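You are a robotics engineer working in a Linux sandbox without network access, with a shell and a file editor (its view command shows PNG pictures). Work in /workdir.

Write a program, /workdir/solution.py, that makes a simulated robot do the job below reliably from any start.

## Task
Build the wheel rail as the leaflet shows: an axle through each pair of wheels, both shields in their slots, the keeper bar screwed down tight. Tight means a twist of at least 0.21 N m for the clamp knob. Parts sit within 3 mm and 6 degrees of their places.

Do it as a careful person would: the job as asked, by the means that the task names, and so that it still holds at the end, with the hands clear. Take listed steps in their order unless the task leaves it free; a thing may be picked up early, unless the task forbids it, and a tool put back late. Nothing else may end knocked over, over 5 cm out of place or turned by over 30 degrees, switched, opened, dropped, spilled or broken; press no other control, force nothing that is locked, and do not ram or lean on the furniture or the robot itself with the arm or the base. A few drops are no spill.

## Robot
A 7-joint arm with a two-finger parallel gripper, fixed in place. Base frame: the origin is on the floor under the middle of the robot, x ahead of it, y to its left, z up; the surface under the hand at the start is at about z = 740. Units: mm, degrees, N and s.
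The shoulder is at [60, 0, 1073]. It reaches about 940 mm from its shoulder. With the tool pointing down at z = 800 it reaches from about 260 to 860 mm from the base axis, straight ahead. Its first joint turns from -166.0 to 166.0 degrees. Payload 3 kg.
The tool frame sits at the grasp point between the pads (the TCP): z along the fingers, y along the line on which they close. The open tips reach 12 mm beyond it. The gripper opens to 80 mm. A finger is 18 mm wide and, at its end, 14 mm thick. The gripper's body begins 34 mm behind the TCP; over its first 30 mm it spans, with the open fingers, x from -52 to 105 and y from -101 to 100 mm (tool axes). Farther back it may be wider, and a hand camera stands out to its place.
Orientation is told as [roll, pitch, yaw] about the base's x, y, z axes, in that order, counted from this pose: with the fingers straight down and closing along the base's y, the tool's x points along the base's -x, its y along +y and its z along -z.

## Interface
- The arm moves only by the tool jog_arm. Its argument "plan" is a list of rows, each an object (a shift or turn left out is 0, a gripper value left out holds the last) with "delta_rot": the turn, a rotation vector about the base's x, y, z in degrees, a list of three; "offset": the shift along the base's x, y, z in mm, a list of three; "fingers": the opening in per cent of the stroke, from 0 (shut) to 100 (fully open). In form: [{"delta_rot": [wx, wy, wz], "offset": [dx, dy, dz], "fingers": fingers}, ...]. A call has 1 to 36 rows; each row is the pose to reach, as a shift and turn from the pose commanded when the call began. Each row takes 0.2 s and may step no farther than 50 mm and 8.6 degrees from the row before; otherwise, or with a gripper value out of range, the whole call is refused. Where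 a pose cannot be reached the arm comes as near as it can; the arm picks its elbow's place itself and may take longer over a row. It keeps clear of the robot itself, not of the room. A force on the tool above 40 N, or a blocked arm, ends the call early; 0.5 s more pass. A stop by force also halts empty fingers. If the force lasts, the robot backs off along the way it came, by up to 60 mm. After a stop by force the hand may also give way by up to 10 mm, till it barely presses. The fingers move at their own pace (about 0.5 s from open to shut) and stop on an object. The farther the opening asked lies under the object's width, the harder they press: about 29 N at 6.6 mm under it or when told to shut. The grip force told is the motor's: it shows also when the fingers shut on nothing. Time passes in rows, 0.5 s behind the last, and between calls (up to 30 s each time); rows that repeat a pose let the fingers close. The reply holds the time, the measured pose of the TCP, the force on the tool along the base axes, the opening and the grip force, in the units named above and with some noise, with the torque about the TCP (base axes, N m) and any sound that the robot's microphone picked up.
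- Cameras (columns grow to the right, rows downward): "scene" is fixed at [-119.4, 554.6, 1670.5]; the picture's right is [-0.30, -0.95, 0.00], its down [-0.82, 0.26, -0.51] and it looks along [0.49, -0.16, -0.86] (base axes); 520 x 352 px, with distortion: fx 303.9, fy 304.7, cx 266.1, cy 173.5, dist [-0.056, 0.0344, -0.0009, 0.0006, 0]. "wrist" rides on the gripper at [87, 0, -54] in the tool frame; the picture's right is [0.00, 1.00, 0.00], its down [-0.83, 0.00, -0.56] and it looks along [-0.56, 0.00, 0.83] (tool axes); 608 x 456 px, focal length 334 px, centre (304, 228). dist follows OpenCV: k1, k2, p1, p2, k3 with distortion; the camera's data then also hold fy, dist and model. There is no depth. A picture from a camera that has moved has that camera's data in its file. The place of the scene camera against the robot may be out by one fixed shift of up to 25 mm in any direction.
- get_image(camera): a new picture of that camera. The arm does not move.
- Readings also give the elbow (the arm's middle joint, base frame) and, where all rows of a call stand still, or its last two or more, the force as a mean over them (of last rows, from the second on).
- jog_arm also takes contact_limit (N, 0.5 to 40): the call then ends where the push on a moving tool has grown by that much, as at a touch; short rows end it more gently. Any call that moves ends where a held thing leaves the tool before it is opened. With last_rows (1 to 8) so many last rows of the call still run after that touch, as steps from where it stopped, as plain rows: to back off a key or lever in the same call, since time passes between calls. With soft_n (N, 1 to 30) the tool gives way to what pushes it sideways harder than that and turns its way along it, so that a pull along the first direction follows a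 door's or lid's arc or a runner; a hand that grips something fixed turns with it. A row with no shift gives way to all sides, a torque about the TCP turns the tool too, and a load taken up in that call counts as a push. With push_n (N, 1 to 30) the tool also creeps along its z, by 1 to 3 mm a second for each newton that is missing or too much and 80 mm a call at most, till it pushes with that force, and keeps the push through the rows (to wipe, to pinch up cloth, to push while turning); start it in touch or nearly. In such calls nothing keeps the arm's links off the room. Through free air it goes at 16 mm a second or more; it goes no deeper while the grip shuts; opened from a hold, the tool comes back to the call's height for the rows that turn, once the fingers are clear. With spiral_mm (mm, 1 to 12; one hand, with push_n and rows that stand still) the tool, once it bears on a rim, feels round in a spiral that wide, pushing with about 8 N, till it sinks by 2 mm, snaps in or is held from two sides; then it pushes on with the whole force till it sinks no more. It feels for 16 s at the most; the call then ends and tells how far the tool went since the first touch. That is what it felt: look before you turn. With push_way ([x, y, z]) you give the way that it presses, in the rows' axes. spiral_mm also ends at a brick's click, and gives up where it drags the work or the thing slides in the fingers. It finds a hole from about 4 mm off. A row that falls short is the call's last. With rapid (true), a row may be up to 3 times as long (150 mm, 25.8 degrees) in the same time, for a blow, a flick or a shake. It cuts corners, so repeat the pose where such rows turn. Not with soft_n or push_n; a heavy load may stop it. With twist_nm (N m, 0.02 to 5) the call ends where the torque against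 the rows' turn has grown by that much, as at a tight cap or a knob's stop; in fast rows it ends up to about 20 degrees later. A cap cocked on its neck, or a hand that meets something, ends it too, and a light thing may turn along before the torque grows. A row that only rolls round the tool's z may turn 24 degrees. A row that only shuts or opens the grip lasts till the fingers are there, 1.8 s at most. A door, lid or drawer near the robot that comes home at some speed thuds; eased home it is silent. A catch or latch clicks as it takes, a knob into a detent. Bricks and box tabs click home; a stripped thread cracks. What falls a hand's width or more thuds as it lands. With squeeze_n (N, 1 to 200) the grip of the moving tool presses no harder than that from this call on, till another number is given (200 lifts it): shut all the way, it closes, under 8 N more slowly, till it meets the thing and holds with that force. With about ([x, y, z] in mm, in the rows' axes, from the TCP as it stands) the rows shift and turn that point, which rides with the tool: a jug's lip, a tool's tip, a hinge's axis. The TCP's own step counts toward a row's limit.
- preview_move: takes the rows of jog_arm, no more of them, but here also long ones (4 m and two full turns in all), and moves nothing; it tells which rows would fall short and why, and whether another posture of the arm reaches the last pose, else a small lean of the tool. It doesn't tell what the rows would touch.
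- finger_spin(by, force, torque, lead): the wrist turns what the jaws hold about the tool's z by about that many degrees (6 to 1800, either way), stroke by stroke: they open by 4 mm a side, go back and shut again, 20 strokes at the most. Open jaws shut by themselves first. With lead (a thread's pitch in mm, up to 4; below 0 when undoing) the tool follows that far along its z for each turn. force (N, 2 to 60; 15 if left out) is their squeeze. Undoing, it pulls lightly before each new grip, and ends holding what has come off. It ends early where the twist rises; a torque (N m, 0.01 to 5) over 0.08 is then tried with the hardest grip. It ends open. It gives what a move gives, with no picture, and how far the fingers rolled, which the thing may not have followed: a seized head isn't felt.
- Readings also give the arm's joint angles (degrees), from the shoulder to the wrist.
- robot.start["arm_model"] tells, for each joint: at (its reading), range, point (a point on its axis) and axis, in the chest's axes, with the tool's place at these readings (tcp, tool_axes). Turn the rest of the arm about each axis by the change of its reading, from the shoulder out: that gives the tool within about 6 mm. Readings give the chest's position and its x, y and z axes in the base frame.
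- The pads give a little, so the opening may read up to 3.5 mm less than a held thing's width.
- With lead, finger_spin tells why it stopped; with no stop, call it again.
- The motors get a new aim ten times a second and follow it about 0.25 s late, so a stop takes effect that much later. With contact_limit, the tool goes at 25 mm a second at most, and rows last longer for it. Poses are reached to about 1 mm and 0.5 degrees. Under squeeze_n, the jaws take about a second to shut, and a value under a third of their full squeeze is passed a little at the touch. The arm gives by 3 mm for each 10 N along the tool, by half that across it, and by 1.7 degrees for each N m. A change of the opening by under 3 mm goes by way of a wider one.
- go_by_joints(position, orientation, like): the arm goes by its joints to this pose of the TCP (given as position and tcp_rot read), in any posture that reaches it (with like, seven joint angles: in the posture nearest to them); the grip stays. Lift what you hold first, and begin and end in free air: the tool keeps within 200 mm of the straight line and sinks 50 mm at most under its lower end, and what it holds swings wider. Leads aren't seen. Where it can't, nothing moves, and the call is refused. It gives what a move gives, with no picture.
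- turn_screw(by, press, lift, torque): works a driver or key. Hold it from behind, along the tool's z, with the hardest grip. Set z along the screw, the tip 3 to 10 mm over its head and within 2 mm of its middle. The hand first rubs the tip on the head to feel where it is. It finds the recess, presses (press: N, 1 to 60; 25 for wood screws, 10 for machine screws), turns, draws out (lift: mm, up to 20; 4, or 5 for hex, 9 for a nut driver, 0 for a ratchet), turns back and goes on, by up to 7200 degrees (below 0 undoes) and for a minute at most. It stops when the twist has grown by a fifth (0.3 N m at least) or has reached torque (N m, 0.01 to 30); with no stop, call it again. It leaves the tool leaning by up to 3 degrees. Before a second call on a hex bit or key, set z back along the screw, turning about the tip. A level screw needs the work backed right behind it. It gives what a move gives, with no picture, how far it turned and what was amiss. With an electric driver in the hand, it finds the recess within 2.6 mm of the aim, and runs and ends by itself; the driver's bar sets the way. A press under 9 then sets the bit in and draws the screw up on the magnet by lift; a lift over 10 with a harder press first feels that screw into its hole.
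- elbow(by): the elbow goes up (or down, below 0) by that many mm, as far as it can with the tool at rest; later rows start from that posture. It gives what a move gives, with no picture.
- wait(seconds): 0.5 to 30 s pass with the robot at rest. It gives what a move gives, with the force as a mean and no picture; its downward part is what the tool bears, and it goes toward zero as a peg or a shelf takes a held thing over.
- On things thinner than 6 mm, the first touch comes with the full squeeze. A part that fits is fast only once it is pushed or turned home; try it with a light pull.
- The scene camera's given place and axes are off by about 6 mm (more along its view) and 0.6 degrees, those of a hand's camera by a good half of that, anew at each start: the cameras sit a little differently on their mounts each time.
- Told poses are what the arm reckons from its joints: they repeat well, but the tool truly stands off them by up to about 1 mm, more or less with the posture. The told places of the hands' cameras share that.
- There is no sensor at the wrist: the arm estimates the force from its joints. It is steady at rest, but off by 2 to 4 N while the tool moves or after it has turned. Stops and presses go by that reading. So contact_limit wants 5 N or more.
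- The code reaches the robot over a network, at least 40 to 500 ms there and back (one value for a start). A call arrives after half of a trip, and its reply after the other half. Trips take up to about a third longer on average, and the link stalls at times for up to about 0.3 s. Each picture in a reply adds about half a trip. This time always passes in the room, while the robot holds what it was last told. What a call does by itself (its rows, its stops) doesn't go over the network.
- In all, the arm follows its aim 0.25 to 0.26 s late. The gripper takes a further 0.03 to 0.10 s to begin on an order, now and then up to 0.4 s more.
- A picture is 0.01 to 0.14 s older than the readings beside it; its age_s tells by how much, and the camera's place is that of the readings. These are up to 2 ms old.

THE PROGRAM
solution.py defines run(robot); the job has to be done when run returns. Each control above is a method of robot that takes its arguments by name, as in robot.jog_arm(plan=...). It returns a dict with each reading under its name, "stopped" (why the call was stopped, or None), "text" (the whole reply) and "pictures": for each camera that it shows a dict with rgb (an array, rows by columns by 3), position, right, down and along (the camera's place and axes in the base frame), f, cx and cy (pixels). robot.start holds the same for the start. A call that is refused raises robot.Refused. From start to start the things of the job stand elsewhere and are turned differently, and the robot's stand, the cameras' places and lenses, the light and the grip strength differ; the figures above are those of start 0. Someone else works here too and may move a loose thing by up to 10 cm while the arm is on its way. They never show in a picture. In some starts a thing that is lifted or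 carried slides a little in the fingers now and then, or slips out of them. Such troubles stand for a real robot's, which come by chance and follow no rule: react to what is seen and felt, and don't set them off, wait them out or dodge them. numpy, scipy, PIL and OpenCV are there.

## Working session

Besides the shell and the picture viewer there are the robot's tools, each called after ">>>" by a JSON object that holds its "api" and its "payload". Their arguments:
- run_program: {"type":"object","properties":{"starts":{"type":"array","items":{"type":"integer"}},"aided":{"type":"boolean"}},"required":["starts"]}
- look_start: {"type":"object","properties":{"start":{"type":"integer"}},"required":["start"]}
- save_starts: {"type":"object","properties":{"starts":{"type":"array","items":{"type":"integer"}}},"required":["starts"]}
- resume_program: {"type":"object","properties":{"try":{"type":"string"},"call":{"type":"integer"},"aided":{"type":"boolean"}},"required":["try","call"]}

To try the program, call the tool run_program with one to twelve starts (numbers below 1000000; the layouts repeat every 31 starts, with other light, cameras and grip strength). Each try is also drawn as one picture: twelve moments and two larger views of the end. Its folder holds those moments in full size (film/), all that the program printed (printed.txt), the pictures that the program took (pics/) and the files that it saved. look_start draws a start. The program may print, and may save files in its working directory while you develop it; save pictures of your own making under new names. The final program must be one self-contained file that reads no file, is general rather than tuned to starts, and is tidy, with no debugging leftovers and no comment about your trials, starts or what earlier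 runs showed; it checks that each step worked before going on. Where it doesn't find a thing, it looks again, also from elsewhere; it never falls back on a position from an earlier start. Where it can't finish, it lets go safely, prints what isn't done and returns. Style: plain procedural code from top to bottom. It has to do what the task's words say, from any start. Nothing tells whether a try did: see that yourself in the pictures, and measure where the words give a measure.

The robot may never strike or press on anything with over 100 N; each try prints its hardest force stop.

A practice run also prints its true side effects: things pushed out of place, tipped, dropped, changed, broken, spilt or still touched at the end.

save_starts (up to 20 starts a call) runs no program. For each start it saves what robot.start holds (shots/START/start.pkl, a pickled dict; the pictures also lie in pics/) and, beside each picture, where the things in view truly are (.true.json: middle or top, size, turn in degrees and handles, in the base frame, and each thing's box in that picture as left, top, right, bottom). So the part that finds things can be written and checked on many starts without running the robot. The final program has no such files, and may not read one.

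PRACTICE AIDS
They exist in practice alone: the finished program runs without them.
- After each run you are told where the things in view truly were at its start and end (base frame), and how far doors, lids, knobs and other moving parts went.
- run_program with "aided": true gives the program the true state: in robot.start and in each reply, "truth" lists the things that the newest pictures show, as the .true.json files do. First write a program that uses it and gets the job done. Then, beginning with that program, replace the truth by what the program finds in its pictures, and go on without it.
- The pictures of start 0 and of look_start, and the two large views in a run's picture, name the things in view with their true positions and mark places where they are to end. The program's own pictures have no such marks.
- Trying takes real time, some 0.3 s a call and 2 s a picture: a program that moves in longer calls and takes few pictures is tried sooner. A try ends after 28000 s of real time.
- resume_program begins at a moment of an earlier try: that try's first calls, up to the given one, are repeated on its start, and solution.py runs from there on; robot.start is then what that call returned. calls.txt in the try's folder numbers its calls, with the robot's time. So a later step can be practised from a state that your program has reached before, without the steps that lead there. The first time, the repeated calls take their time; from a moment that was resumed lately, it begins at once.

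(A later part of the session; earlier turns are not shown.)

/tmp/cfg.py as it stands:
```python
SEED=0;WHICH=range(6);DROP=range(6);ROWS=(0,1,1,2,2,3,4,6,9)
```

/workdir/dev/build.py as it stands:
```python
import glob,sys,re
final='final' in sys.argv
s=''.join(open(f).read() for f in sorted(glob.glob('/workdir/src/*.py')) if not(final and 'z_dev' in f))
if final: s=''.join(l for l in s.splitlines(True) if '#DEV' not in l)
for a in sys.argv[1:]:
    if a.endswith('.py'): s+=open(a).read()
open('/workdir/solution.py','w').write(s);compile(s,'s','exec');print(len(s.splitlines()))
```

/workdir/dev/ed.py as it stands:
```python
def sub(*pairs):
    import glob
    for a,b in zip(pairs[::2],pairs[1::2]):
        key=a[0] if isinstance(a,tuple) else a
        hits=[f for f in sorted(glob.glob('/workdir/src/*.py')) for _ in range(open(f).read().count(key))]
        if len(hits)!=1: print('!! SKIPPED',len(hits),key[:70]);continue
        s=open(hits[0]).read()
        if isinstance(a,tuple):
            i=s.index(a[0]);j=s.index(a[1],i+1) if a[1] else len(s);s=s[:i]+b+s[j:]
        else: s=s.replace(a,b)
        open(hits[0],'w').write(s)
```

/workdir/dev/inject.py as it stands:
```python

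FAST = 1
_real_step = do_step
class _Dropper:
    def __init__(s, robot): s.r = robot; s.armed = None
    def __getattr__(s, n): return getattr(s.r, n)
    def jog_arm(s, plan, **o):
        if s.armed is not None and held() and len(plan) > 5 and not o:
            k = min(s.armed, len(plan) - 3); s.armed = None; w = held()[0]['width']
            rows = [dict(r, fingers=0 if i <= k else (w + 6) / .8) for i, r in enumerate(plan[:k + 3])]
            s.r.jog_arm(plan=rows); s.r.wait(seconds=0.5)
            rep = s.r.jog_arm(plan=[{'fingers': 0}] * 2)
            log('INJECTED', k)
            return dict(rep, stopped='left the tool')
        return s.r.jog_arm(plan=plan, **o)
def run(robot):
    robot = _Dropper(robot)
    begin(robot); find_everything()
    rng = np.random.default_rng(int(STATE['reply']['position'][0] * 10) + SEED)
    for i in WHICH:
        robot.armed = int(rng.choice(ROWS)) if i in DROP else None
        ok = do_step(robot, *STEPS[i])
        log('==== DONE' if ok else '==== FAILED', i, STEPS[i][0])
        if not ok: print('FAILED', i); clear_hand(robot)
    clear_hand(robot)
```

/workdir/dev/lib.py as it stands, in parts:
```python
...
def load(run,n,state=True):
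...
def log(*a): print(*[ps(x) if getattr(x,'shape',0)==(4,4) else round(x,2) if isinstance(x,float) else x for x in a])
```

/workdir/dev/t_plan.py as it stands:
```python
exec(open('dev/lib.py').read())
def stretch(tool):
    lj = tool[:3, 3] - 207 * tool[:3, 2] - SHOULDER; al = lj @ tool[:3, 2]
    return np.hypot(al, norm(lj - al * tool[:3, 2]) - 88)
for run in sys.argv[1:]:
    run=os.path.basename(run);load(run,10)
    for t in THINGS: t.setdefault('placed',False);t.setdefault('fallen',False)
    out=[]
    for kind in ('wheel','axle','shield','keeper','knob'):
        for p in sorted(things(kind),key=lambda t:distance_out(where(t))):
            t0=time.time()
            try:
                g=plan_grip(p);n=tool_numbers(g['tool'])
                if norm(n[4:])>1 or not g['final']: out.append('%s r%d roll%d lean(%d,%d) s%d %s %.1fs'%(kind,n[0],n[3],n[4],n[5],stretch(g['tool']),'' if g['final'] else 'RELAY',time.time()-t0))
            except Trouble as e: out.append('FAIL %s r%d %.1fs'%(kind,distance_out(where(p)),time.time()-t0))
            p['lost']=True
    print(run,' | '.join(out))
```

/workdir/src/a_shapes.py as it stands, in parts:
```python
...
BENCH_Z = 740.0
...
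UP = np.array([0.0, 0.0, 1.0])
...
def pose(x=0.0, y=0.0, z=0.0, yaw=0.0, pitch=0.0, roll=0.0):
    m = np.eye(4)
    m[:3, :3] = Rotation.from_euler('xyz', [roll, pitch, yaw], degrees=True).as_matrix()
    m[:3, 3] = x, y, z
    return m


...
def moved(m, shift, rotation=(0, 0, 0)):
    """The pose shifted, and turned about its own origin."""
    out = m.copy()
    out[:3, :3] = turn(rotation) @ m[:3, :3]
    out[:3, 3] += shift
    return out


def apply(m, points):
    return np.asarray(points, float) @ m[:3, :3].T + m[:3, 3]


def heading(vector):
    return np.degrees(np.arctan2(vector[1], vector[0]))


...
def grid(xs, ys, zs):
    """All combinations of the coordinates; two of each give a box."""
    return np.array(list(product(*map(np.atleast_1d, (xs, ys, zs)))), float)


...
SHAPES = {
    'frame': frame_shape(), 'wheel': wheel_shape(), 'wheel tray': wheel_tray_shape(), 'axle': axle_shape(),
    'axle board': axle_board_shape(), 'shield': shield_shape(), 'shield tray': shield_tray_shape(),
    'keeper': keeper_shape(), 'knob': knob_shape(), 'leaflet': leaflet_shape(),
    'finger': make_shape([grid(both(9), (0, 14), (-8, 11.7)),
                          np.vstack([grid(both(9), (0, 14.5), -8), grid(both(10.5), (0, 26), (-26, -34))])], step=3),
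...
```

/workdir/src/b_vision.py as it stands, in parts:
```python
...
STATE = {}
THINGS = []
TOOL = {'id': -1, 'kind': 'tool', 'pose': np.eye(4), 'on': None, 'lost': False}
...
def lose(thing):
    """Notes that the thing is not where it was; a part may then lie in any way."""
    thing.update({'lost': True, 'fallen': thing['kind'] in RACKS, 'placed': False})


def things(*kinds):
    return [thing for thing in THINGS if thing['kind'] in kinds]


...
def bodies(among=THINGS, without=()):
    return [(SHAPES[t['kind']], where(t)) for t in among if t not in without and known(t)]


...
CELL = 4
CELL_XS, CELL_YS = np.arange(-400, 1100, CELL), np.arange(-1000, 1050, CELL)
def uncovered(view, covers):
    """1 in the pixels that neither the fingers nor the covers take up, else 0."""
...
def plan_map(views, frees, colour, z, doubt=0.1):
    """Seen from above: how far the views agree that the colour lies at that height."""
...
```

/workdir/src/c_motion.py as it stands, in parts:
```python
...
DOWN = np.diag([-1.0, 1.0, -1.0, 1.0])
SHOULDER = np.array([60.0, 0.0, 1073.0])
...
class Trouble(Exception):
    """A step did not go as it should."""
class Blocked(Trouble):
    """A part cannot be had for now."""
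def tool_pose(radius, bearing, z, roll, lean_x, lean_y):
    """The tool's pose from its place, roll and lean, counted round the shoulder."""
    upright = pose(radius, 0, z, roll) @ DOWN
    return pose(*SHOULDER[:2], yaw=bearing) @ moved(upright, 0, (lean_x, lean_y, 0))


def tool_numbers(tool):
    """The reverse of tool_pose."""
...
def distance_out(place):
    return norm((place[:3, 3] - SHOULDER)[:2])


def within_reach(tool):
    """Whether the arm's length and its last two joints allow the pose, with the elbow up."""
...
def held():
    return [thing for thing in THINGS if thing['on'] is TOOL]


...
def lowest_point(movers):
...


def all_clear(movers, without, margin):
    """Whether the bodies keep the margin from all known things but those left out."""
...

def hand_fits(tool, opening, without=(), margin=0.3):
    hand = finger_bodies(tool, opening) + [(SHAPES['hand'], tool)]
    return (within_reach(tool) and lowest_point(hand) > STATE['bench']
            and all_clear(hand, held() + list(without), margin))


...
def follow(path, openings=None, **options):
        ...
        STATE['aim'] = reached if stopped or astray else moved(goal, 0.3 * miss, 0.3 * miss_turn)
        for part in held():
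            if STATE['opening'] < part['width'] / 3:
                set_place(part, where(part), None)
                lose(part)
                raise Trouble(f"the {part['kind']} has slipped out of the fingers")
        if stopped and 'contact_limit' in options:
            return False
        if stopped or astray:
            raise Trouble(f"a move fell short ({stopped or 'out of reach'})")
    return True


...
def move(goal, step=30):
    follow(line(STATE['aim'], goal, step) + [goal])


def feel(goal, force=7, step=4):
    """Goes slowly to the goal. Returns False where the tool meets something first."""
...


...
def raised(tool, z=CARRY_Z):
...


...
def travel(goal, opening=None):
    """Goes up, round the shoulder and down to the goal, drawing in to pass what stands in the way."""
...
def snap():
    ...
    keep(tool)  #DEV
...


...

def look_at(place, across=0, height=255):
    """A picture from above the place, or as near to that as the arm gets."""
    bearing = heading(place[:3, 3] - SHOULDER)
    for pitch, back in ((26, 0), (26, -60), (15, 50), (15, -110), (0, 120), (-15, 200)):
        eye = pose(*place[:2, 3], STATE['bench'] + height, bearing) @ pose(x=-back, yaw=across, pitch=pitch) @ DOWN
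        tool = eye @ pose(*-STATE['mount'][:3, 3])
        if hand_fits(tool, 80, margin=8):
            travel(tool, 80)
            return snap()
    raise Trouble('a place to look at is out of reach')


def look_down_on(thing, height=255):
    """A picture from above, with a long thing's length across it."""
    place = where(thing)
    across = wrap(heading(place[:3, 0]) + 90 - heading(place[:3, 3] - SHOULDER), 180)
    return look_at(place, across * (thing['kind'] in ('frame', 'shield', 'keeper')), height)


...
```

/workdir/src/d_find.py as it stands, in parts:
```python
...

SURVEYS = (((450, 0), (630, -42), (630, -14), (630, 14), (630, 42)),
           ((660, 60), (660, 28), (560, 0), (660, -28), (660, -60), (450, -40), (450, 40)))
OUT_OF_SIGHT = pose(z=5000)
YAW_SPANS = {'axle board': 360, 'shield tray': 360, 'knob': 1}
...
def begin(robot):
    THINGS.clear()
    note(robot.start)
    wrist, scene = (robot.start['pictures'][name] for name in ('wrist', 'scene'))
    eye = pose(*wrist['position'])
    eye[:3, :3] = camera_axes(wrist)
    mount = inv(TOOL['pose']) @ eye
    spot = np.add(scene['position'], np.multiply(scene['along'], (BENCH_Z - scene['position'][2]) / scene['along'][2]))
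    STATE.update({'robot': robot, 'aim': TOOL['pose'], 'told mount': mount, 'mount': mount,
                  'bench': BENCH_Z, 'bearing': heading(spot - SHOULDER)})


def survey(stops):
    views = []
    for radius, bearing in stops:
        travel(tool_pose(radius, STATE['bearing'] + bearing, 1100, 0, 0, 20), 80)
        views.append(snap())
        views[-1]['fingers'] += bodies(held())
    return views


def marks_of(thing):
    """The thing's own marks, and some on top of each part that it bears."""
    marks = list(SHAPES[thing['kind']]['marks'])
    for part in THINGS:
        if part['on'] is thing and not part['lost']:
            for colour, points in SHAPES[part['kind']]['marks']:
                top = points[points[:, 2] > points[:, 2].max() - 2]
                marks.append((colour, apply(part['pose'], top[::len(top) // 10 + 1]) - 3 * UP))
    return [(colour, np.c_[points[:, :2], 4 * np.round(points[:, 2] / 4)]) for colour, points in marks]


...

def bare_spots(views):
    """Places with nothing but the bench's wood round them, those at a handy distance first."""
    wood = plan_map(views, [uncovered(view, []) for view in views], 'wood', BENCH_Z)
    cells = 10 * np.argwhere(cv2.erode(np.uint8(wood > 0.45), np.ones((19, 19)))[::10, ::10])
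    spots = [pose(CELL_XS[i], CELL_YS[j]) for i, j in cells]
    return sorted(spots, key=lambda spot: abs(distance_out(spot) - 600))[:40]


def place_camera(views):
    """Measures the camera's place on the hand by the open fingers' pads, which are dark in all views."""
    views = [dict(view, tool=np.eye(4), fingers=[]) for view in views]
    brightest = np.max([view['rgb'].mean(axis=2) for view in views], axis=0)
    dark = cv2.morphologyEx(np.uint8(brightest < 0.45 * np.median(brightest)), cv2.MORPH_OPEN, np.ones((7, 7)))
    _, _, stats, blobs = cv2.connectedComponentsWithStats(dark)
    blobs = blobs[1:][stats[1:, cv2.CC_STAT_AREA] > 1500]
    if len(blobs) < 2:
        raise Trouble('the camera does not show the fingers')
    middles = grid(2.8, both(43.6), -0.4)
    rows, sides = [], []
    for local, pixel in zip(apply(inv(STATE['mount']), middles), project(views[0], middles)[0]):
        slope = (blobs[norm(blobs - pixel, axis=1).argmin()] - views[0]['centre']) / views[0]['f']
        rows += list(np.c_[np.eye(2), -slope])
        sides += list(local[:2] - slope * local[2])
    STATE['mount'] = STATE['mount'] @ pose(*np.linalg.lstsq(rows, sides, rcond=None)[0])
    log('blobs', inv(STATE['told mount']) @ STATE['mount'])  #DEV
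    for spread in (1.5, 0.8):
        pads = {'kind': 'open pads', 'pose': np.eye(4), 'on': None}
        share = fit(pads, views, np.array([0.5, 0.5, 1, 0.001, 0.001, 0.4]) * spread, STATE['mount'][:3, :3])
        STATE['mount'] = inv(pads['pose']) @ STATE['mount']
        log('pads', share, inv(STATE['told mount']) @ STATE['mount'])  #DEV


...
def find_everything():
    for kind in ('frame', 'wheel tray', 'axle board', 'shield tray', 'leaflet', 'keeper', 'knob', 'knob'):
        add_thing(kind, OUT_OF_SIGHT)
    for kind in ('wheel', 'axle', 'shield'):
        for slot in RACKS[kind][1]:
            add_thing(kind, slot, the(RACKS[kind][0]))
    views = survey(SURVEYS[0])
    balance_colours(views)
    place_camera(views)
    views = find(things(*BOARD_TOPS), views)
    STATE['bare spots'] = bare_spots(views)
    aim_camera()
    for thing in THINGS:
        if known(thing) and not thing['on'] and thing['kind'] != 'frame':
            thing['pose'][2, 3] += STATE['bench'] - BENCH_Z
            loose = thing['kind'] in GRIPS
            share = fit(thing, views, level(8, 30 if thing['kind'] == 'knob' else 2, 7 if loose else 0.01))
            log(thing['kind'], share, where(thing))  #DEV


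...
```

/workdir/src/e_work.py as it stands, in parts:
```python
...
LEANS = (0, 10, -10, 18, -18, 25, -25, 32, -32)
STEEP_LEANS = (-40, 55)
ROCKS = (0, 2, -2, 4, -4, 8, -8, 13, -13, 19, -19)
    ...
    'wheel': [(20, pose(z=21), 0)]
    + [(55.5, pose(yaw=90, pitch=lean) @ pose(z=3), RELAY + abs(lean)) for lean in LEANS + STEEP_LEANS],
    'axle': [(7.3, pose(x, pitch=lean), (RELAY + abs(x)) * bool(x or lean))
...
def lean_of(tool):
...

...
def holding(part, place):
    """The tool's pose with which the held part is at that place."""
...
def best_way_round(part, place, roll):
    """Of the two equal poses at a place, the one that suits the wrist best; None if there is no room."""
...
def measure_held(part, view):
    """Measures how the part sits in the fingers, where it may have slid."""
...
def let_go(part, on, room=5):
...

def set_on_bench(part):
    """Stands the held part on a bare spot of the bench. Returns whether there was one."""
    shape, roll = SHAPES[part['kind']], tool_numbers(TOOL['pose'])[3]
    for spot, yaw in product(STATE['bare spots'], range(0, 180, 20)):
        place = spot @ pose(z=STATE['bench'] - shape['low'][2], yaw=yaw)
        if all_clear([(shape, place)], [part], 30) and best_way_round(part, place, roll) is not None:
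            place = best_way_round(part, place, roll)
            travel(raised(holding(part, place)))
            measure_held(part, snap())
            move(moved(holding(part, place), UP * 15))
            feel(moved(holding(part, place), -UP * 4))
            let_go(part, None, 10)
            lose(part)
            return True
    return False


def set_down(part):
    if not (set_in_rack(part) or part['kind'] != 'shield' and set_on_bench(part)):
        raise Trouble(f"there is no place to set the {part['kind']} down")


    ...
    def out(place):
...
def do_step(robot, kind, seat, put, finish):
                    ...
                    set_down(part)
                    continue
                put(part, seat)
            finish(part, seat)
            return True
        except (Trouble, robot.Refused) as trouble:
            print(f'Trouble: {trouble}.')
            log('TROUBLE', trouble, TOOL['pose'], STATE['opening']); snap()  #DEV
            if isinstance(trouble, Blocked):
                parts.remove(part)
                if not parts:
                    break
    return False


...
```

View /workdir/view/a.png

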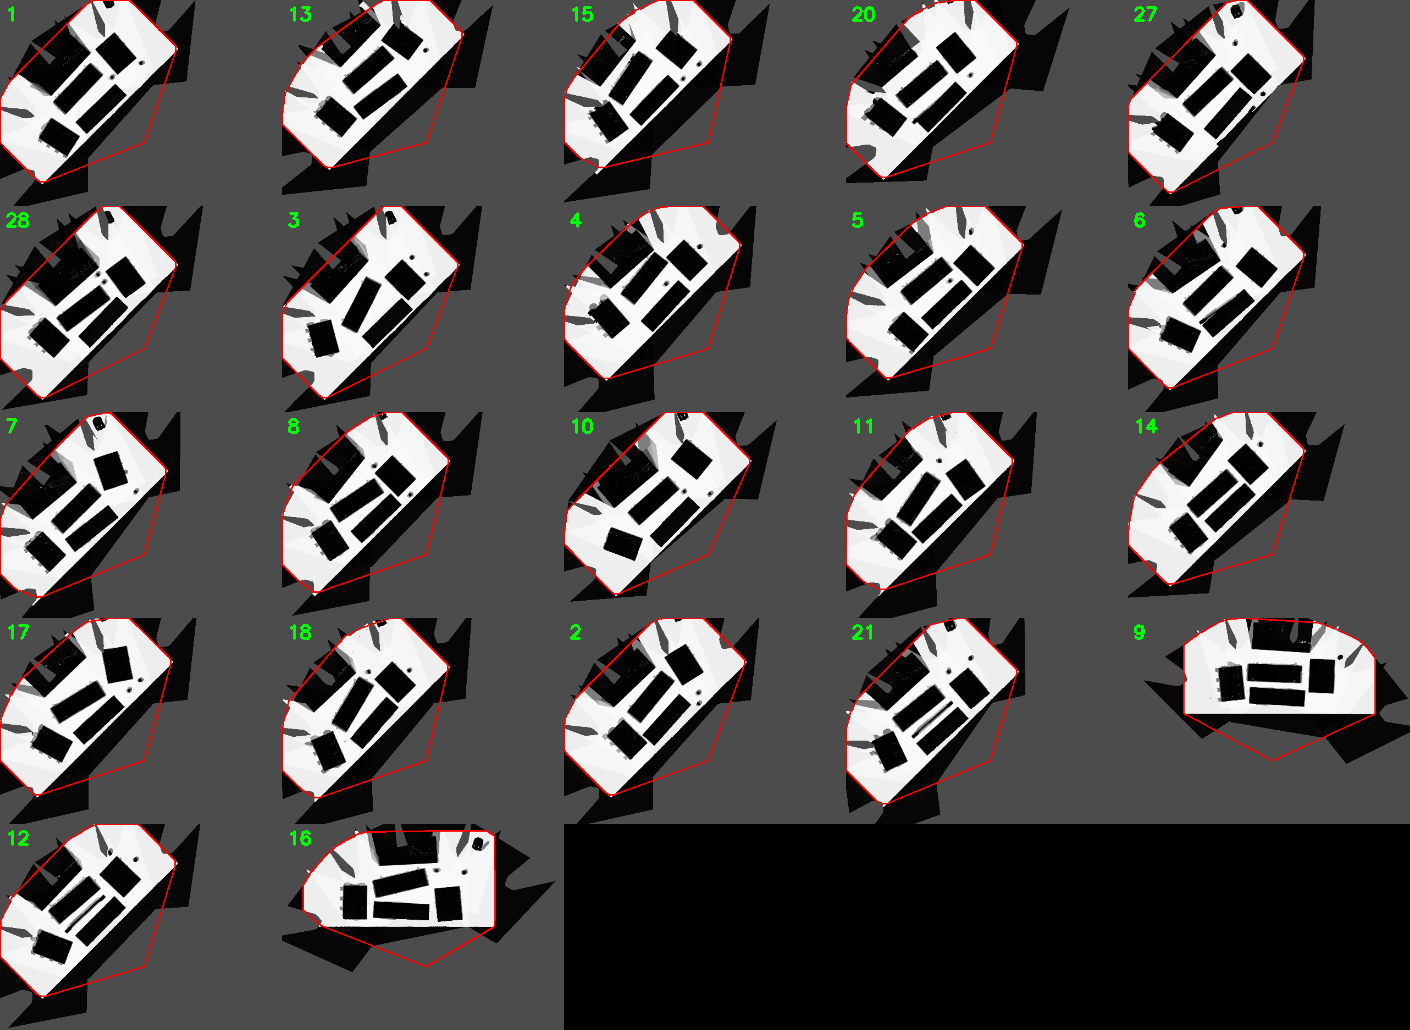

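```bash
cd /workdir; cat > /tmp/e.py <<'E'
exec(open('dev/ed.py').read())
sub(
("SURVEYS = (((450","OUT_OF_SIGHT"),"""# Stops from which to look over the bench: distance, bearing and sideways lean.
SURVEYS = (((450, 0, 0), (630, -32, -12), (630, -12, 0), (630, 12, 0), (630, 34, 12)),
           ((640, 55, 8), (660, 28, 0), (560, 0, 0), (660, -25, 0), (560, -42, -10), (430, -40, -8), (430, 50, 8)))
""",
("def survey(stops):","def marks_of"),'''def survey(stops):
    views = []
    for radius, bearing, lean in stops:
        tool = tool_pose(radius, STATE['bearing'] + bearing, 1100, 0, lean, 20)
        if over_bench(tool):
            travel(tool, 80)
            views.append(snap())
            views[-1]['fingers'] += bodies(held())
    return views


''',
("def bare_spots(views):","def place_camera"),'''def map_bench(views):
    """Notes the bench's ends, and spots with nothing but wood round them."""
    wood = np.uint8(plan_map(views, [uncovered(view, []) for view in views], 'wood', BENCH_Z) > 0.45)
    cells = grid(CELL_XS, CELL_YS, 0).reshape(*wood.shape, 3)
    top = cells[cv2.morphologyEx(wood, cv2.MORPH_OPEN, np.ones((9, 9))) > 0]
    middle, (length, width), yaw = cv2.minAreaRect(np.float32(top[:, :2]))
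    STATE['bench middle'] = pose(*middle, yaw=yaw + 90 * (width > length))
    STATE['bench length'] = max(length, width)
    bare = cv2.erode(wood, np.ones((21, 21))) > 0
    STATE['bare spots'] = [pose(*spot) for spot in cells[::10, ::10][bare[::10, ::10]]
                           if 380 < distance_out(pose(*spot)) < 760 and over_bench(pose(*spot) @ DOWN, 70)]
    log('bench', STATE['bench middle'], STATE['bench length'], len(STATE['bare spots']))  #DEV


''',
"""    STATE['bare spots'] = bare_spots(views)
""","",
"""    place_camera(views)
    views = find""","""    place_camera(views)
    map_bench(views)
    views = find""",
"""                  'bench': BENCH_Z, 'bearing': heading(spot - SHOULDER)})""",
"""                  'bench': BENCH_Z, 'bench middle': pose(*spot), 'bench length': np.inf,
                  'bearing': heading(spot - SHOULDER)})""",
"def hand_fits(tool",'''def over_bench(tool, margin=15):
    """Whether the hand and the wrist keep inside the bench's ends, where a wall may stand."""
    local = inv(STATE['bench middle']) @ tool
    hand = abs(apply(local, SHAPES['hand']['edges'][:, 0])[:, 0]).max()
    wrist = abs(apply(local, (0, 0, -230))[0]) + 115
    return max(hand, wrist) + margin < STATE['bench length'] / 2


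def hand_fits(tool''',
"return (within_reach(tool) and lowest_point(hand)","return (within_reach(tool) and over_bench(tool) and lowest_point(hand)",
("def look_at(place","def look_down_on"),'''def look_at(place, across=0, height=255):
    """A picture from above the place, or as near to that as the arm gets."""
    bearing = heading(place[:3, 3] - SHOULDER)
    for aside, (pitch, back) in product((0, 20, -20, 35, -35),
                                        ((26, 0), (26, -60), (15, 50), (15, -110), (0, 120), (-15, 200))):
        eye = pose(*place[:2, 3], STATE['bench'], bearing, roll=aside) @ pose(-back, 0, height, across, pitch) @ DOWN
        tool = eye @ pose(*-STATE['mount'][:3, 3])
        if hand_fits(tool, 80, margin=8):
            travel(tool, 80)
            return snap()
    raise Blocked('a place to look at is out of reach')


''',
)
E
python /tmp/e.py; cat >> dev/lib.py <<'E'
def full(run,n):
    vs=[load(run,m) for m in range(1,6)];v=load(run,n)
    if 'bench length' not in STATE: map_bench(vs)
    for t in THINGS: t.setdefault('fallen',False);t.setdefault('placed',False)
    return v
E
sed -i 's/load(run,10)/full(run,10)/' dev/t_plan.py; python dev/t_plan.py runs/016_* runs/020_* | paste - - | cut -c1-200;  grep "sought\|TROUBLE\|gripped\|DONE\|INJ" -A1 runs/021_start2/log.txt | grep -v "    \.\|--" | cut -c1-140
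```

```text
bench [496. 496.   0.   0.   0. 135.] 1402.9 13	016_start1 
bench [596. 462.   0.   0.   0. 135.] 1400.07 9	016_start13 axle r814 roll39 lean(-7,-6) s713  0.0s | axle r843 roll43 lean(4,-19) s704 RELAY 0.0s
bench [554. 552.   0.   0.   0. 135.] 1394.41 7	016_start15 wheel r828 roll49 lean(11,-9) s713  0.0s
bench [531. 533.   0.   0.   0. 135.] 1400.07 19	016_start20 wheel r816 roll64 lean(13,-6) s711  0.0s | wheel r841 roll-18 lean(-5,-17) s707 RELAY 0.0s | wheel r873 roll-27 lean(2,-28) s713 RELAY 0.0s
bench [423. 495.   0.   0.   0. 135.] 1397.24 27	016_start27 wheel r818 roll59 lean(12,-7) s710  0.0s | keeper r292 roll71 lean(1,3) s233  0.0s
bench [424. 494.   0.   0.   0. 135.] 1400.07 17	016_start28 
bench [422. 494.   0.   0.   0. 135.] 1397.24 37	016_start3 wheel r797 roll21 lean(2,-7) s688  0.0s | wheel r822 roll25 lean(3,-7) s713  0.0s | shield r298 roll75 lean(0,1) s230  0.0s
bench [562. 494.   0.   0.   0. 135.] 1402.9 16	016_start4 wheel r804 roll64 lean(7,-3) s708  0.0s | wheel r839 roll59 lean(38,-22) s706  0.0s
bench [564.52 491.93   0.     0.     0.   134.84] 1398.19 6	016_start5 knob r844 roll-8 lean(-2,-17) s711  0.0s
bench [496.59 495.4    0.     0.     0.   134.83] 1402.91 8	016_start6 knob r819 roll44 lean(12,-12) s700  0.0s
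bench [423. 563.   0.   0.   0. 135.] 1397.24 14	016_start7 wheel r810 roll49 lean(6,-5) s708  0.0s
bench [490. 560.   0.   0.   0. 135.] 1400.07 5	016_start8 
bench [495. 423.   0.   0.   0. 135.] 1397.24 24	020_start10 shield r298 roll90 lean(0,2) s230  0.0s
bench [494. 564.   0.   0.   0. 135.] 1400.07 5	020_start11 
bench [564. 494.   0.   0.   0. 135.] 1400.07 6	020_start14 knob r794 roll41 lean(6,-7) s690  0.0s
bench [530. 528.   0.   0.   0. 135.] 1400.07 9	020_start17 
bench [495. 567.   0.   0.   0. 135.] 1397.24 2	020_start18 
bench [529. 459.   0.   0.   0. 135.] 1400.07 14	020_start2 
bench [459. 531.   0.   0.   0. 135.] 1397.24 11	020_start21 wheel r817 roll35 lean(4,-6) s710  0.0s
bench [748.46 -52.32   0.     0.     0.    89.81] 1393.61 17	020_start9 knob r874 roll185 lean(10,-34) s711  0.1s
42 gripped wheel 19.80 [-0.09 0.09 -0.08] [506.6 76.0 800.1 59.1 -0.00 -0.00] True
43 INJECTED 1
48 TROUBLE the wheel has slipped out of the fingers [218.5 500.6 882.1 -179.9 0.00 -44.3] 0.00
48   pic 11
55 sought wheel False [181.0 493.4 779.0 0.00 -0.00 -44.9]
66 gripped wheel 19.80 [0.63 -0.13 -0.92] [508.0 76.2 800.1 58.9 -0.00 0.00] True
78 ==== DONE 0 wheel
85 gripped wheel 19.80 [0.19 0.46 -0.07] [557.2 83.8 800.1 51.2 -0.00 0.00] True
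86 INJECTED 0
91 TROUBLE the wheel has slipped out of the fingers [119.6 553.9 881.7 179.9 -0.10 -44.9] 0.00
91   pic 19
98 sought wheel False [118.5 555.6 779.1 0.00 -0.00 -44.9]
109 gripped wheel 19.80 [0.02 0.12 -0.12] [558.1 84.0 800.2 51.3 0.00 -0.00] True
121 ==== DONE 1 wheel
128 gripped wheel 19.80 [-0.88 0.12 -0.27] [560.8 72.8 800.1 62.3 0.00 -0.00] True
129 INJECTED 6
135 TROUBLE the wheel has slipped out of the fingers [443.2 486.8 882.3 180.0 -0.40 -41.0] 0.00
135   pic 27
142 sought wheel True [384.7 501.3 780.1 0.04 0.00 -43.5]
154 gripped wheel 19.80 [0.31 0.32 -0.48] [597.2 57.1 801.4 79.3 -0.23 -0.04] True
164 ==== DONE 2 wheel
172 gripped wheel 19.40 [-0.19 0.60 0.64] [606.3 80.2 800.1 55.0 0.00 -0.00] True
174 INJECTED 2
178 TROUBLE the wheel has slipped out of the fingers [244.3 575.7 882.1 -179.7 0.10 -43.8] 0.00
178   pic 35
195 sought wheel True [150.1 574.1 770.0 -89.0 0.00 -35.4]
208 gripped wheel 55.10 [-0.13 -0.20 0.21] [579.3 81.0 771.9 18.7 10.6 -33.6] False
228 sought wheel True [-0.99 600.1 768.9 0.10 0.00 -140.5]
240 gripped wheel 19.80 [-0.08 0.18 -0.33] [603.2 95.8 789.9 123.5 -0.02 0.03] True
253 ==== DONE 3 wheel
260 gripped wheel 19.80 [0.26 -0.37 0.13] [618.0 69.8 800.1 65.5 0.00 0.00] True
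262 INJECTED 9
268 TROUBLE the wheel has slipped out of the fingers [561.5 410.5 881.8 179.9 -0.10 -39.5] 0.00
268   pic 51
285 sought wheel True [410.1 374.9 751.0 -89.7 0.00 156.4]
285 TROUBLE the hand cannot get at the wheel [390.2 512.0 917.3 -179.9 -26.0 -123.1] 79.90
285   pic 58
297 gripped wheel 19.80 [-0.26 -0.20 -0.27] [660.6 76.8 800.1 58.3 0.00 0.00] True
309 ==== DONE 4 wheel
317 sought wheel True [409.9 374.8 751.2 -89.3 0.00 148.6]
317 TROUBLE the hand cannot get at the wheel [386.9 512.3 917.1 -179.9 -26.1 -122.6] 79.90
317   pic 65
328 gripped wheel 19.80 [0.30 0.00 0.03] [675.0 67.6 800.1 67.8 0.00 0.00] True
330 INJECTED 4
335 TROUBLE the wheel has slipped out of the fingers [445.7 513.7 882.1 -179.9 0.10 -42.1] 0.00
335   pic 67
352 sought wheel True [405.7 626.6 750.1 -88.4 0.00 175.6]
352 TROUBLE the hand cannot get at the wheel [320.6 672.4 948.4 179.8 0.10 -111.3] 79.60
352   pic 74
365 gripped wheel 19.80 [-0.15 0.14 -0.47] [713.7 74.2 800.1 61.0 0.00 0.00] True
377 ==== DONE 5 wheel
```

```bash
cd /workdir; cat > /tmp/e.py <<'E'
exec(open('dev/ed.py').read())
sub("np.ones((21, 21))) > 0","np.ones((19, 19))) > 0",
"cells[::10, ::10][bare[::10, ::10]]","cells[::7, ::7][bare[::7, ::7]]",
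"distance_out(pose(*spot)) < 760","distance_out(pose(*spot)) < 780")
E
python /tmp/e.py; cat > /tmp/a.py <<'E'
exec(open('dev/lib.py').read())
def log(*a):0
for run in sorted(glob.glob('runs/016_*')+glob.glob('runs/020_*')):
    run=os.path.basename(run);full(run,10);w=things('wheel')[0];w['lost']=True;t0=time.time()
    S=STATE['bare spots'];out=[]
    for lean in (-40,46,55,62):
        g=pose(yaw=90,pitch=lean)@pose(z=3)@DOWN;a=b=0
        for s in S:
            a+=any(hand_fits(s@pose(z=STATE['bench']+28,yaw=y)@g,66) for y in range(0,360,20))
            T=[s@pose(z=STATE['bench']+13.5,yaw=y,roll=r)@g for y in range(0,360,15) for r in (90,-90)]
            b+=any(hand_fits(t,63) and hand_fits(t@pose(z=-42),63) and hand_fits(raised(t@pose(z=-42)),63) for t in T if lean_of(t)<60)
        out.append(f'{lean}: set {a} pick {b}')
    print(run,len(S),out,'%.0fs'%(time.time()-t0))
E
python /tmp/a.py
```

```text
016_start1 31 ['-40: set 28 pick 22', '46: set 30 pick 0', '55: set 27 pick 28', '62: set 21 pick 30'] 1s
016_start13 46 ['-40: set 41 pick 35', '46: set 44 pick 0', '55: set 39 pick 40', '62: set 34 pick 46'] 2s
016_start15 19 ['-40: set 16 pick 9', '46: set 14 pick 0', '55: set 14 pick 12', '62: set 9 pick 14'] 1s
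016_start20 58 ['-40: set 55 pick 49', '46: set 56 pick 0', '55: set 55 pick 55', '62: set 52 pick 55'] 2s
016_start27 65 ['-40: set 63 pick 53', '46: set 64 pick 0', '55: set 63 pick 63', '62: set 52 pick 63'] 3s
016_start28 59 ['-40: set 57 pick 46', '46: set 57 pick 0', '55: set 56 pick 57', '62: set 49 pick 57'] 2s
016_start3 102 ['-40: set 92 pick 81', '46: set 93 pick 0', '55: set 88 pick 86', '62: set 83 pick 93'] 5s
016_start4 52 ['-40: set 48 pick 39', '46: set 45 pick 0', '55: set 42 pick 43', '62: set 40 pick 44'] 2s
016_start5 31 ['-40: set 23 pick 14', '46: set 26 pick 0', '55: set 19 pick 15', '62: set 14 pick 27'] 2s
016_start6 32 ['-40: set 30 pick 23', '46: set 31 pick 0', '55: set 27 pick 24', '62: set 21 pick 29'] 2s
016_start7 39 ['-40: set 38 pick 30', '46: set 38 pick 0', '55: set 35 pick 28', '62: set 29 pick 39'] 2s
016_start8 23 ['-40: set 20 pick 16', '46: set 23 pick 0', '55: set 20 pick 20', '62: set 15 pick 20'] 1s
020_start10 68 ['-40: set 62 pick 45', '46: set 64 pick 0', '55: set 51 pick 56', '62: set 43 pick 65'] 3s
020_start11 30 ['-40: set 28 pick 18', '46: set 28 pick 0', '55: set 26 pick 27', '62: set 19 pick 27'] 1s
020_start14 39 ['-40: set 38 pick 24', '46: set 35 pick 0', '55: set 29 pick 33', '62: set 25 pick 35'] 2s
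020_start17 40 ['-40: set 34 pick 21', '46: set 35 pick 0', '55: set 30 pick 28', '62: set 21 pick 36'] 2s
020_start18 13 ['-40: set 11 pick 6', '46: set 12 pick 0', '55: set 9 pick 11', '62: set 7 pick 11'] 1s
020_start2 51 ['-40: set 47 pick 42', '46: set 46 pick 0', '55: set 46 pick 46', '62: set 42 pick 46'] 2s
020_start21 30 ['-40: set 28 pick 24', '46: set 30 pick 0', '55: set 27 pick 28', '62: set 22 pick 29'] 1s
020_start9 85 ['-40: set 69 pick 63', '46: set 67 pick 0', '55: set 65 pick 66', '62: set 63 pick 67'] 3s
```

```bash
cd /workdir; cat > /tmp/e.py <<'E'
exec(open('dev/ed.py').read())
sub(("    bare = cv2.erode(wood","    log('bench'"),
"""    room = CELL * cv2.distanceTransform(wood, cv2.DIST_L2, 3)
    spots = [(room[i, j], pose(*cells[i, j])) for i, j in 7 * np.argwhere(room[::7, ::7] > 42)]
    STATE['bare spots'] = [(room, spot) for room, spot in spots
                           if 380 < distance_out(spot) < 780 and over_bench(spot @ DOWN, 70)]
""",
"and spots with nothing but wood round them.","and bare spots on it, each with the room round it.",
("def set_on_bench(part):","def set_down"),'''def set_on_bench(part):
    """Stands the held part on a bare spot of the bench, or else lays it there. Returns whether there was room."""
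    shape, roll = SHAPES[part['kind']], tool_numbers(TOOL['pose'])[3]
    spots = sorted(STATE['bare spots'], key=lambda spot: norm((spot[1] - TOOL['pose'])[:2, 3]) / 20 - min(spot[0], 90))
    for lie, (_, spot), yaw in product((pose(), pose(roll=90), pose(pitch=90)), spots[:25], range(0, 360, 20)):
        place = spot @ pose(z=STATE['bench'] - lowest_point([(shape, lie)]), yaw=yaw) @ lie
        place = best_way_round(part, place, roll)
        if place is not None and lean_of(holding(part, place)) < 60 and all_clear([(shape, place)], [part], 25):
            travel(raised(holding(part, place)))
            measure_held(part, snap())
            move(moved(holding(part, place), UP * 15))
            feel(moved(holding(part, place), -UP * 4))
            let_go(part, None, 10)
            lose(part)
            return True
    return False


''',
"STEEP_LEANS = (-40, 55)","STEEP_LEANS = (-40, 55, 75, -75, 90, -90)",
"RELAY + abs(lean)) for lean in LEANS + STEEP_LEANS","RELAY + 2 * abs(lean)) for lean in LEANS + STEEP_LEANS",
"""        if stopped or astray:
            raise Trouble(f"a move fell short ({stopped or 'out of reach'})")
""","""        if stopped or astray:
            STATE['mishaps'] += 1
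            raise Blocked(f"a move fell short ({stopped or 'out of reach'})")
""",
"'bearing': heading(spot - SHOULDER)})","'bearing': heading(spot - SHOULDER), 'mishaps': 0})",
"""            if isinstance(trouble, Blocked):
                parts.remove(part)
                if not parts:
                    break
""","""            if isinstance(trouble, Blocked) and not held() and not part['placed']:
                parts.remove(part)
            if not parts or STATE['mishaps'] > 5:
                break
""",
)
E
python /tmp/e.py;  grep "sought\|TROUBLE\|gripped\|DONE\|INJ" runs/021_start10/log.txt | grep -v "fell short" | cut -c1-140;  python dev/build.py dev/inject.py /tmp/cfg.py
```

```text
41 gripped wheel 19.80 [-0.18 -0.11 -0.27] [523.4 80.1 799.9 79.9 -0.00 -0.00] True
43 INJECTED 8
49 TROUBLE the wheel has slipped out of the fingers [401.4 483.2 881.6 180.0 0.20 -48.2] 0.00
68 sought wheel True [290.7 364.0 753.1 -83.2 0.00 124.1]
68 TROUBLE the hand cannot get at the wheel [244.8 497.1 921.2 -179.9 -26.2 -110.6] 79.80
80 gripped wheel 19.60 [-0.40 0.65 0.74] [545.4 89.2 799.9 71.0 -0.00 -0.00] True
92 ==== DONE 0 wheel
100 sought wheel True [290.7 364.1 752.6 -82.4 0.00 128.3]
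100 TROUBLE the hand cannot get at the wheel [240.4 493.6 921.2 180.0 -26.0 -110.5] 79.80
112 gripped wheel 19.80 [-0.11 0.59 -0.07] [584.6 79.0 799.9 80.9 -0.00 -0.00] True
113 INJECTED 8
119 TROUBLE the wheel has slipped out of the fingers [372.7 456.4 882.1 180.0 0.10 -47.9] 0.00
127 sought wheel True [371.0 457.7 783.5 -0.07 0.00 -48.4]
134 ==== DONE 1 wheel
140 sought wheel True [290.6 364.0 752.8 -81.9 0.00 127.1]
140 TROUBLE the hand cannot get at the wheel [240.9 494.0 921.5 -179.8 -26.1 -110.6] 79.80
152 gripped wheel 19.80 [-0.28 0.15 -0.16] [604.2 87.3 799.9 73.0 -0.00 -0.00] True
153 INJECTED 1
158 TROUBLE the wheel has slipped out of the fingers [129.5 597.7 882.5 -179.7 0.00 -22.5] 0.00
166 sought wheel False [87.4 604.3 778.8 0.00 -0.00 -20.0]
177 gripped wheel 19.80 [-0.17 -0.17 -0.08] [604.2 87.4 800.0 72.9 -0.00 0.00] True
190 ==== DONE 2 wheel
198 sought wheel True [290.4 364.1 752.5 -82.4 0.00 124.2]
198 TROUBLE the hand cannot get at the wheel [240.7 493.9 921.1 -180.0 -25.8 -110.3] 80.00
209 gripped wheel 19.80 [0.10 0.30 -0.08] [646.0 78.2 799.9 81.8 -0.00 0.00] True
210 INJECTED 9
217 TROUBLE the wheel has slipped out of the fingers [415.0 408.7 881.8 -179.8 0.10 -48.3] 0.00
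236 sought wheel True [538.4 279.0 786.7 -30.1 0.00 41.9]
250 gripped wheel 55.00 [0.04 -0.25 -0.25] [554.1 30.3 789.6 98.4 -13.2 5.00] False
434 sought wheel True [290.6 363.6 752.8 -81.4 0.00 138.4]
434 TROUBLE the hand cannot get at the wheel [240.7 493.5 921.8 179.8 -26.2 -109.9] 80.00
446 gripped wheel 19.80 [-0.26 0.60 -0.47] [664.2 85.7 799.9 74.4 -0.00 0.00] True
447 INJECTED 3
452 TROUBLE the wheel has slipped out of the fingers [109.6 662.7 950.1 -179.9 0.10 -19.8] 0.00
463 sought wheel False [110.0 662.3 778.8 -0.00 -0.00 -20.0]
475 gripped wheel 19.80 [0.11 0.57 -0.28] [664.7 85.7 800.0 74.4 -0.00 0.00] True
487 ==== DONE 4 wheel
496 sought wheel True [290.7 363.9 753.1 -82.6 0.00 124.2]
496 TROUBLE the hand cannot get at the wheel [241.2 493.7 922.1 -180.0 -26.1 -110.3] 80.00
508 gripped wheel 19.60 [-0.57 0.51 0.22] [707.8 77.5 799.9 82.4 -0.00 0.00] True
509 INJECTED 6
515 TROUBLE the wheel has slipped out of the fingers [383.7 522.1 881.4 -179.9 0.20 -35.5] 0.00
1659
```

>>> {"api": "run_program", "payload": {"starts": [2,10,12,16]}}

```text
start 2: the program ran to its end; ended at 443 s after 280 calls; force stops 0; side effects: none; picture: runs/022_start2/film.png
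truly, at the start (base frame, mm): wheel rail frame middle [524.0, 416.0, 764.0], turned 140.0 degrees; rail wheel middle [120.0, 554.0, 779.0], turned -45.0 degrees; rail wheel middle [182.0, 492.0, 779.0], turned -45.0 degrees; rail wheel middle [164.0, 598.0, 779.0], turned -45.0 degrees; rail wheel middle [226.0, 536.0, 779.0], turned -45.0 degrees; rail wheel middle [207.0, 642.0, 779.0], turned -45.0 degrees; rail wheel middle [270.0, 580.0, 779.0], turned -45.0 degrees; rail wheel middle [251.0, 686.0, 779.0], turned -45.0 degrees; rail wheel middle [313.0, 624.0, 779.0], turned -45.0 degrees; steel axle middle [762.0, 260.0, 766.0], turned -58.0 degrees; steel axle middle [785.0, 223.0, 766.0], turned -58.0 degrees; steel axle middle [809.0, 186.0, 766.0], turned -58.0 degrees; steel axle middle [832.0, 148.0, 766.0], turned -58.0 degrees; side shield middle [329.0, 270.0, 768.0], turned -42.0 degrees; side shield middle [357.0, 301.0, 768.0], turned -42.0 degrees; keeper bar middle [386.0, 334.0, 764.0], turned -42.0 degrees
truly, at the end (base frame, mm): wheel rail frame middle [524.0, 416.0, 764.0], turned 140.0 degrees; rail wheel middle [439.0, 461.0, 783.0], turned -40.0 degrees; rail wheel middle [463.0, 492.0, 783.0], turned -40.0 degrees; rail wheel middle [488.0, 420.0, 783.0], turned -39.0 degrees; rail wheel middle [512.0, 452.0, 783.0], turned -40.0 degrees; rail wheel middle [535.0, 381.0, 783.0], turned -40.0 degrees; rail wheel middle [562.0, 411.0, 783.0], turned -39.0 degrees; rail wheel middle [251.0, 686.0, 779.0], turned -45.0 degrees; rail wheel middle [313.0, 624.0, 779.0], turned -45.0 degrees; steel axle middle [762.0, 260.0, 766.0], turned -58.0 degrees; steel axle middle [785.0, 223.0, 766.0], turned -58.0 degrees; steel axle middle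 [809.0, 186.0, 766.0], turned -58.0 degrees; steel axle middle [832.0, 148.0, 766.0], turned -58.0 degrees; side shield middle [329.0, 270.0, 768.0], turned -42.0 degrees; side shield middle [357.0, 301.0, 768.0], turned -42.0 degrees; keeper bar middle [386.0, 334.0, 764.0], turned -42.0 degrees
Trouble: the wheel has slipped out of the fingers.
Trouble: the wheel has slipped out of the fingers.
Trouble: the wheel has slipped out of the fingers.
Trouble: the wheel has slipped out of the fingers.
Trouble: the wheel has slipped out of the fingers.
Trouble: the wheel has slipped out of the fingers.

start 10: the program ran to its end; ended at 1036 s after 596 calls; force stops 2, the hardest at 40 N; side effects: none; picture: runs/022_start10/film.png
truly, at the start (base frame, mm): wheel rail frame middle [451.0, 398.0, 764.0], turned -48.0 degrees; rail wheel middle [68.0, 545.0, 779.0], turned -20.0 degrees; rail wheel middle [150.0, 515.0, 779.0], turned -20.0 degrees; rail wheel middle [89.0, 603.0, 779.0], turned -20.0 degrees; rail wheel middle [171.0, 573.0, 779.0], turned -20.0 degrees; rail wheel middle [110.0, 662.0, 779.0], turned -20.0 degrees; rail wheel middle [193.0, 632.0, 779.0], turned -20.0 degrees; rail wheel middle [131.0, 720.0, 779.0], turned -20.0 degrees; rail wheel middle [214.0, 690.0, 779.0], turned -20.0 degrees; steel axle middle [729.0, 203.0, 766.0], turned -39.0 degrees; steel axle middle [763.0, 175.0, 766.0], turned -39.0 degrees; steel axle middle [798.0, 148.0, 766.0], turned -39.0 degrees; steel axle middle [832.0, 120.0, 766.0], turned -39.0 degrees; side shield middle [269.0, 213.0, 768.0], turned -44.0 degrees; side shield middle [298.0, 243.0, 768.0], turned -44.0 degrees; keeper bar middle [329.0, 275.0, 764.0], turned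 -44.0 degrees
truly, at the end (base frame, mm): 
Trouble: the wheel has slipped out of the fingers.
Trouble: the wheel has slipped out of the fingers.
Trouble: the fingers did not get the wheel.
FAILED 1
Trouble: the wheel has slipped out of the fingers.
Trouble: the wheel has slipped out of the fingers.
Trouble: the wheel has slipped out of the fingers.
Trouble: the wheel has slipped out of the fingers.
Trouble: a move fell short (stopped in row 5: the force on the tool passed its limit at 40 N (the readings are from after the stop); the commanded pose is now the measured one).
Trouble: a move fell short (stopped in row 5: the force on the tool passed its limit at 40 N (the readings are from after the stop); the commanded pose is now the measured one).
Trouble: the hand has no room to put the wheel in.
FAILED 5

start 12: the program ran to its end; ended at 512 s after 309 calls; force stops 0; side effects: rail wheel on the floor; picture: runs/022_start12/film.png
truly, at the start (base frame, mm): wheel rail frame middle [544.0, 505.0, 764.0], turned -49.0 degrees; rail wheel middle [130.0, 591.0, 779.0], turned -21.0 degrees; rail wheel middle [212.0, 560.0, 779.0], turned -21.0 degrees; rail wheel middle [152.0, 649.0, 779.0], turned -21.0 degrees; rail wheel middle [234.0, 618.0, 779.0], turned -21.0 degrees; rail wheel middle [174.0, 707.0, 779.0], turned -21.0 degrees; rail wheel middle [256.0, 676.0, 779.0], turned -21.0 degrees; rail wheel middle [196.0, 765.0, 779.0], turned -21.0 degrees; rail wheel middle [279.0, 734.0, 779.0], turned -21.0 degrees; steel axle middle [698.0, 257.0, 766.0], turned -44.0 degrees; steel axle middle [730.0, 227.0, 766.0], turned -44.0 degrees; steel axle middle [762.0, 196.0, 766.0], turned -44.0 degrees; steel axle middle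 [793.0, 166.0, 766.0], turned -44.0 degrees; side shield middle [358.0, 287.0, 768.0], turned -45.0 degrees; side shield middle [387.0, 317.0, 768.0], turned -45.0 degrees; keeper bar middle [443.0, 430.0, 759.0], turned -47.0 degrees
truly, at the end (base frame, mm): wheel rail frame middle [544.0, 506.0, 764.0], turned -49.0 degrees; rail wheel middle [467.0, 565.0, 783.0], turned -49.0 degrees; rail wheel middle [496.0, 592.0, 783.0], turned 131.0 degrees; rail wheel middle [508.0, 517.0, 783.0], turned 131.0 degrees; rail wheel middle [539.0, 543.0, 783.0], turned -49.0 degrees; rail wheel middle [578.0, 495.0, 783.0], turned -49.0 degrees; rail wheel middle [196.0, 765.0, 779.0], turned -21.0 degrees; rail wheel middle [551.0, 468.0, 783.0], turned -49.0 degrees; steel axle middle [698.0, 257.0, 766.0], turned -44.0 degrees; steel axle middle [730.0, 227.0, 766.0], turned -44.0 degrees; steel axle middle [762.0, 196.0, 766.0], turned -44.0 degrees; steel axle middle [793.0, 166.0, 766.0], turned -44.0 degrees; side shield middle [358.0, 287.0, 768.0], turned -45.0 degrees; side shield middle [387.0, 317.0, 768.0], turned -45.0 degrees; keeper bar middle [445.0, 432.0, 759.0], turned -48.0 degrees; clamp knob middle [831.0, 67.0, 751.0], turned -33.0 degrees
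Trouble: the wheel has slipped out of the fingers.
Trouble: the fingers did not get the wheel.
Trouble: the wheel has slipped out of the fingers.
Trouble: the wheel has slipped out of the fingers.
Trouble: the wheel has slipped out of the fingers.
Trouble: the wheel has slipped out of the fingers.
Trouble: the wheel has slipped out of the fingers.
Trouble: the wheel is nowhere to be seen.

start 16: the program ran to its end; ended at 469 s after 274 calls; force stops 0; side effects: none; picture: runs/022_start16/film.png
truly, at the start (base frame, mm): wheel rail frame middle [666.0, 187.0, 764.0], turned -77.0 degrees; rail wheel middle [436.0, 559.0, 779.0], turned -91.0 degrees; rail wheel middle [434.0, 471.0, 779.0], turned -91.0 degrees; rail wheel middle [498.0, 558.0, 779.0], turned -91.0 degrees; rail wheel middle [496.0, 470.0, 779.0], turned -91.0 degrees; rail wheel middle [560.0, 557.0, 779.0], turned -91.0 degrees; rail wheel middle [558.0, 469.0, 779.0], turned -91.0 degrees; rail wheel middle [622.0, 556.0, 779.0], turned -91.0 degrees; rail wheel middle [620.0, 468.0, 779.0], turned -91.0 degrees; steel axle middle [559.0, -89.0, 766.0], turned -85.0 degrees; steel axle middle [563.0, -133.0, 766.0], turned -85.0 degrees; steel axle middle [567.0, -177.0, 766.0], turned -85.0 degrees; steel axle middle [571.0, -221.0, 766.0], turned -85.0 degrees; side shield middle [422.0, 184.0, 768.0], turned -93.0 degrees; side shield middle [464.0, 182.0, 768.0], turned -93.0 degrees; keeper bar middle [508.0, 179.0, 764.0], turned -93.0 degrees
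truly, at the end (base frame, mm): wheel rail frame middle [666.0, 187.0, 764.0], turned -77.0 degrees; rail wheel middle [677.0, 224.0, 783.0], turned -77.0 degrees; rail wheel middle [663.0, 285.0, 783.0], turned -77.0 degrees; rail wheel middle [693.0, 161.0, 783.0], turned -77.0 degrees; rail wheel middle [625.0, 274.0, 783.0], turned -76.0 degrees; rail wheel middle [560.0, 557.0, 779.0], turned -91.0 degrees; rail wheel middle [639.0, 214.0, 783.0], turned 104.0 degrees; rail wheel middle [622.0, 556.0, 779.0], turned -91.0 degrees; rail wheel middle [655.0, 150.0, 783.0], turned -76.0 degrees; steel axle middle [559.0, -89.0, 766.0], turned -85.0 degrees; steel axle middle [563.0, -133.0, 766.0], turned -85.0 degrees; steel axle middle [567.0, -177.0, 766.0], turned -85.0 degrees; steel axle middle [571.0, -221.0, 766.0], turned -85.0 degrees; side shield middle [422.0, 184.0, 768.0], turned -93.0 degrees; side shield middle [464.0, 182.0, 768.0], turned -93.0 degrees; keeper bar middle [508.0, 179.0, 764.0], turned -93.0 degrees
Trouble: the wheel has slipped out of the fingers.
Trouble: the wheel has slipped out of the fingers.
Trouble: the wheel has slipped out of the fingers.
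Trouble: the wheel has slipped out of the fingers.
Trouble: the wheel has slipped out of the fingers.
Trouble: the wheel has slipped out of the fingers.
```

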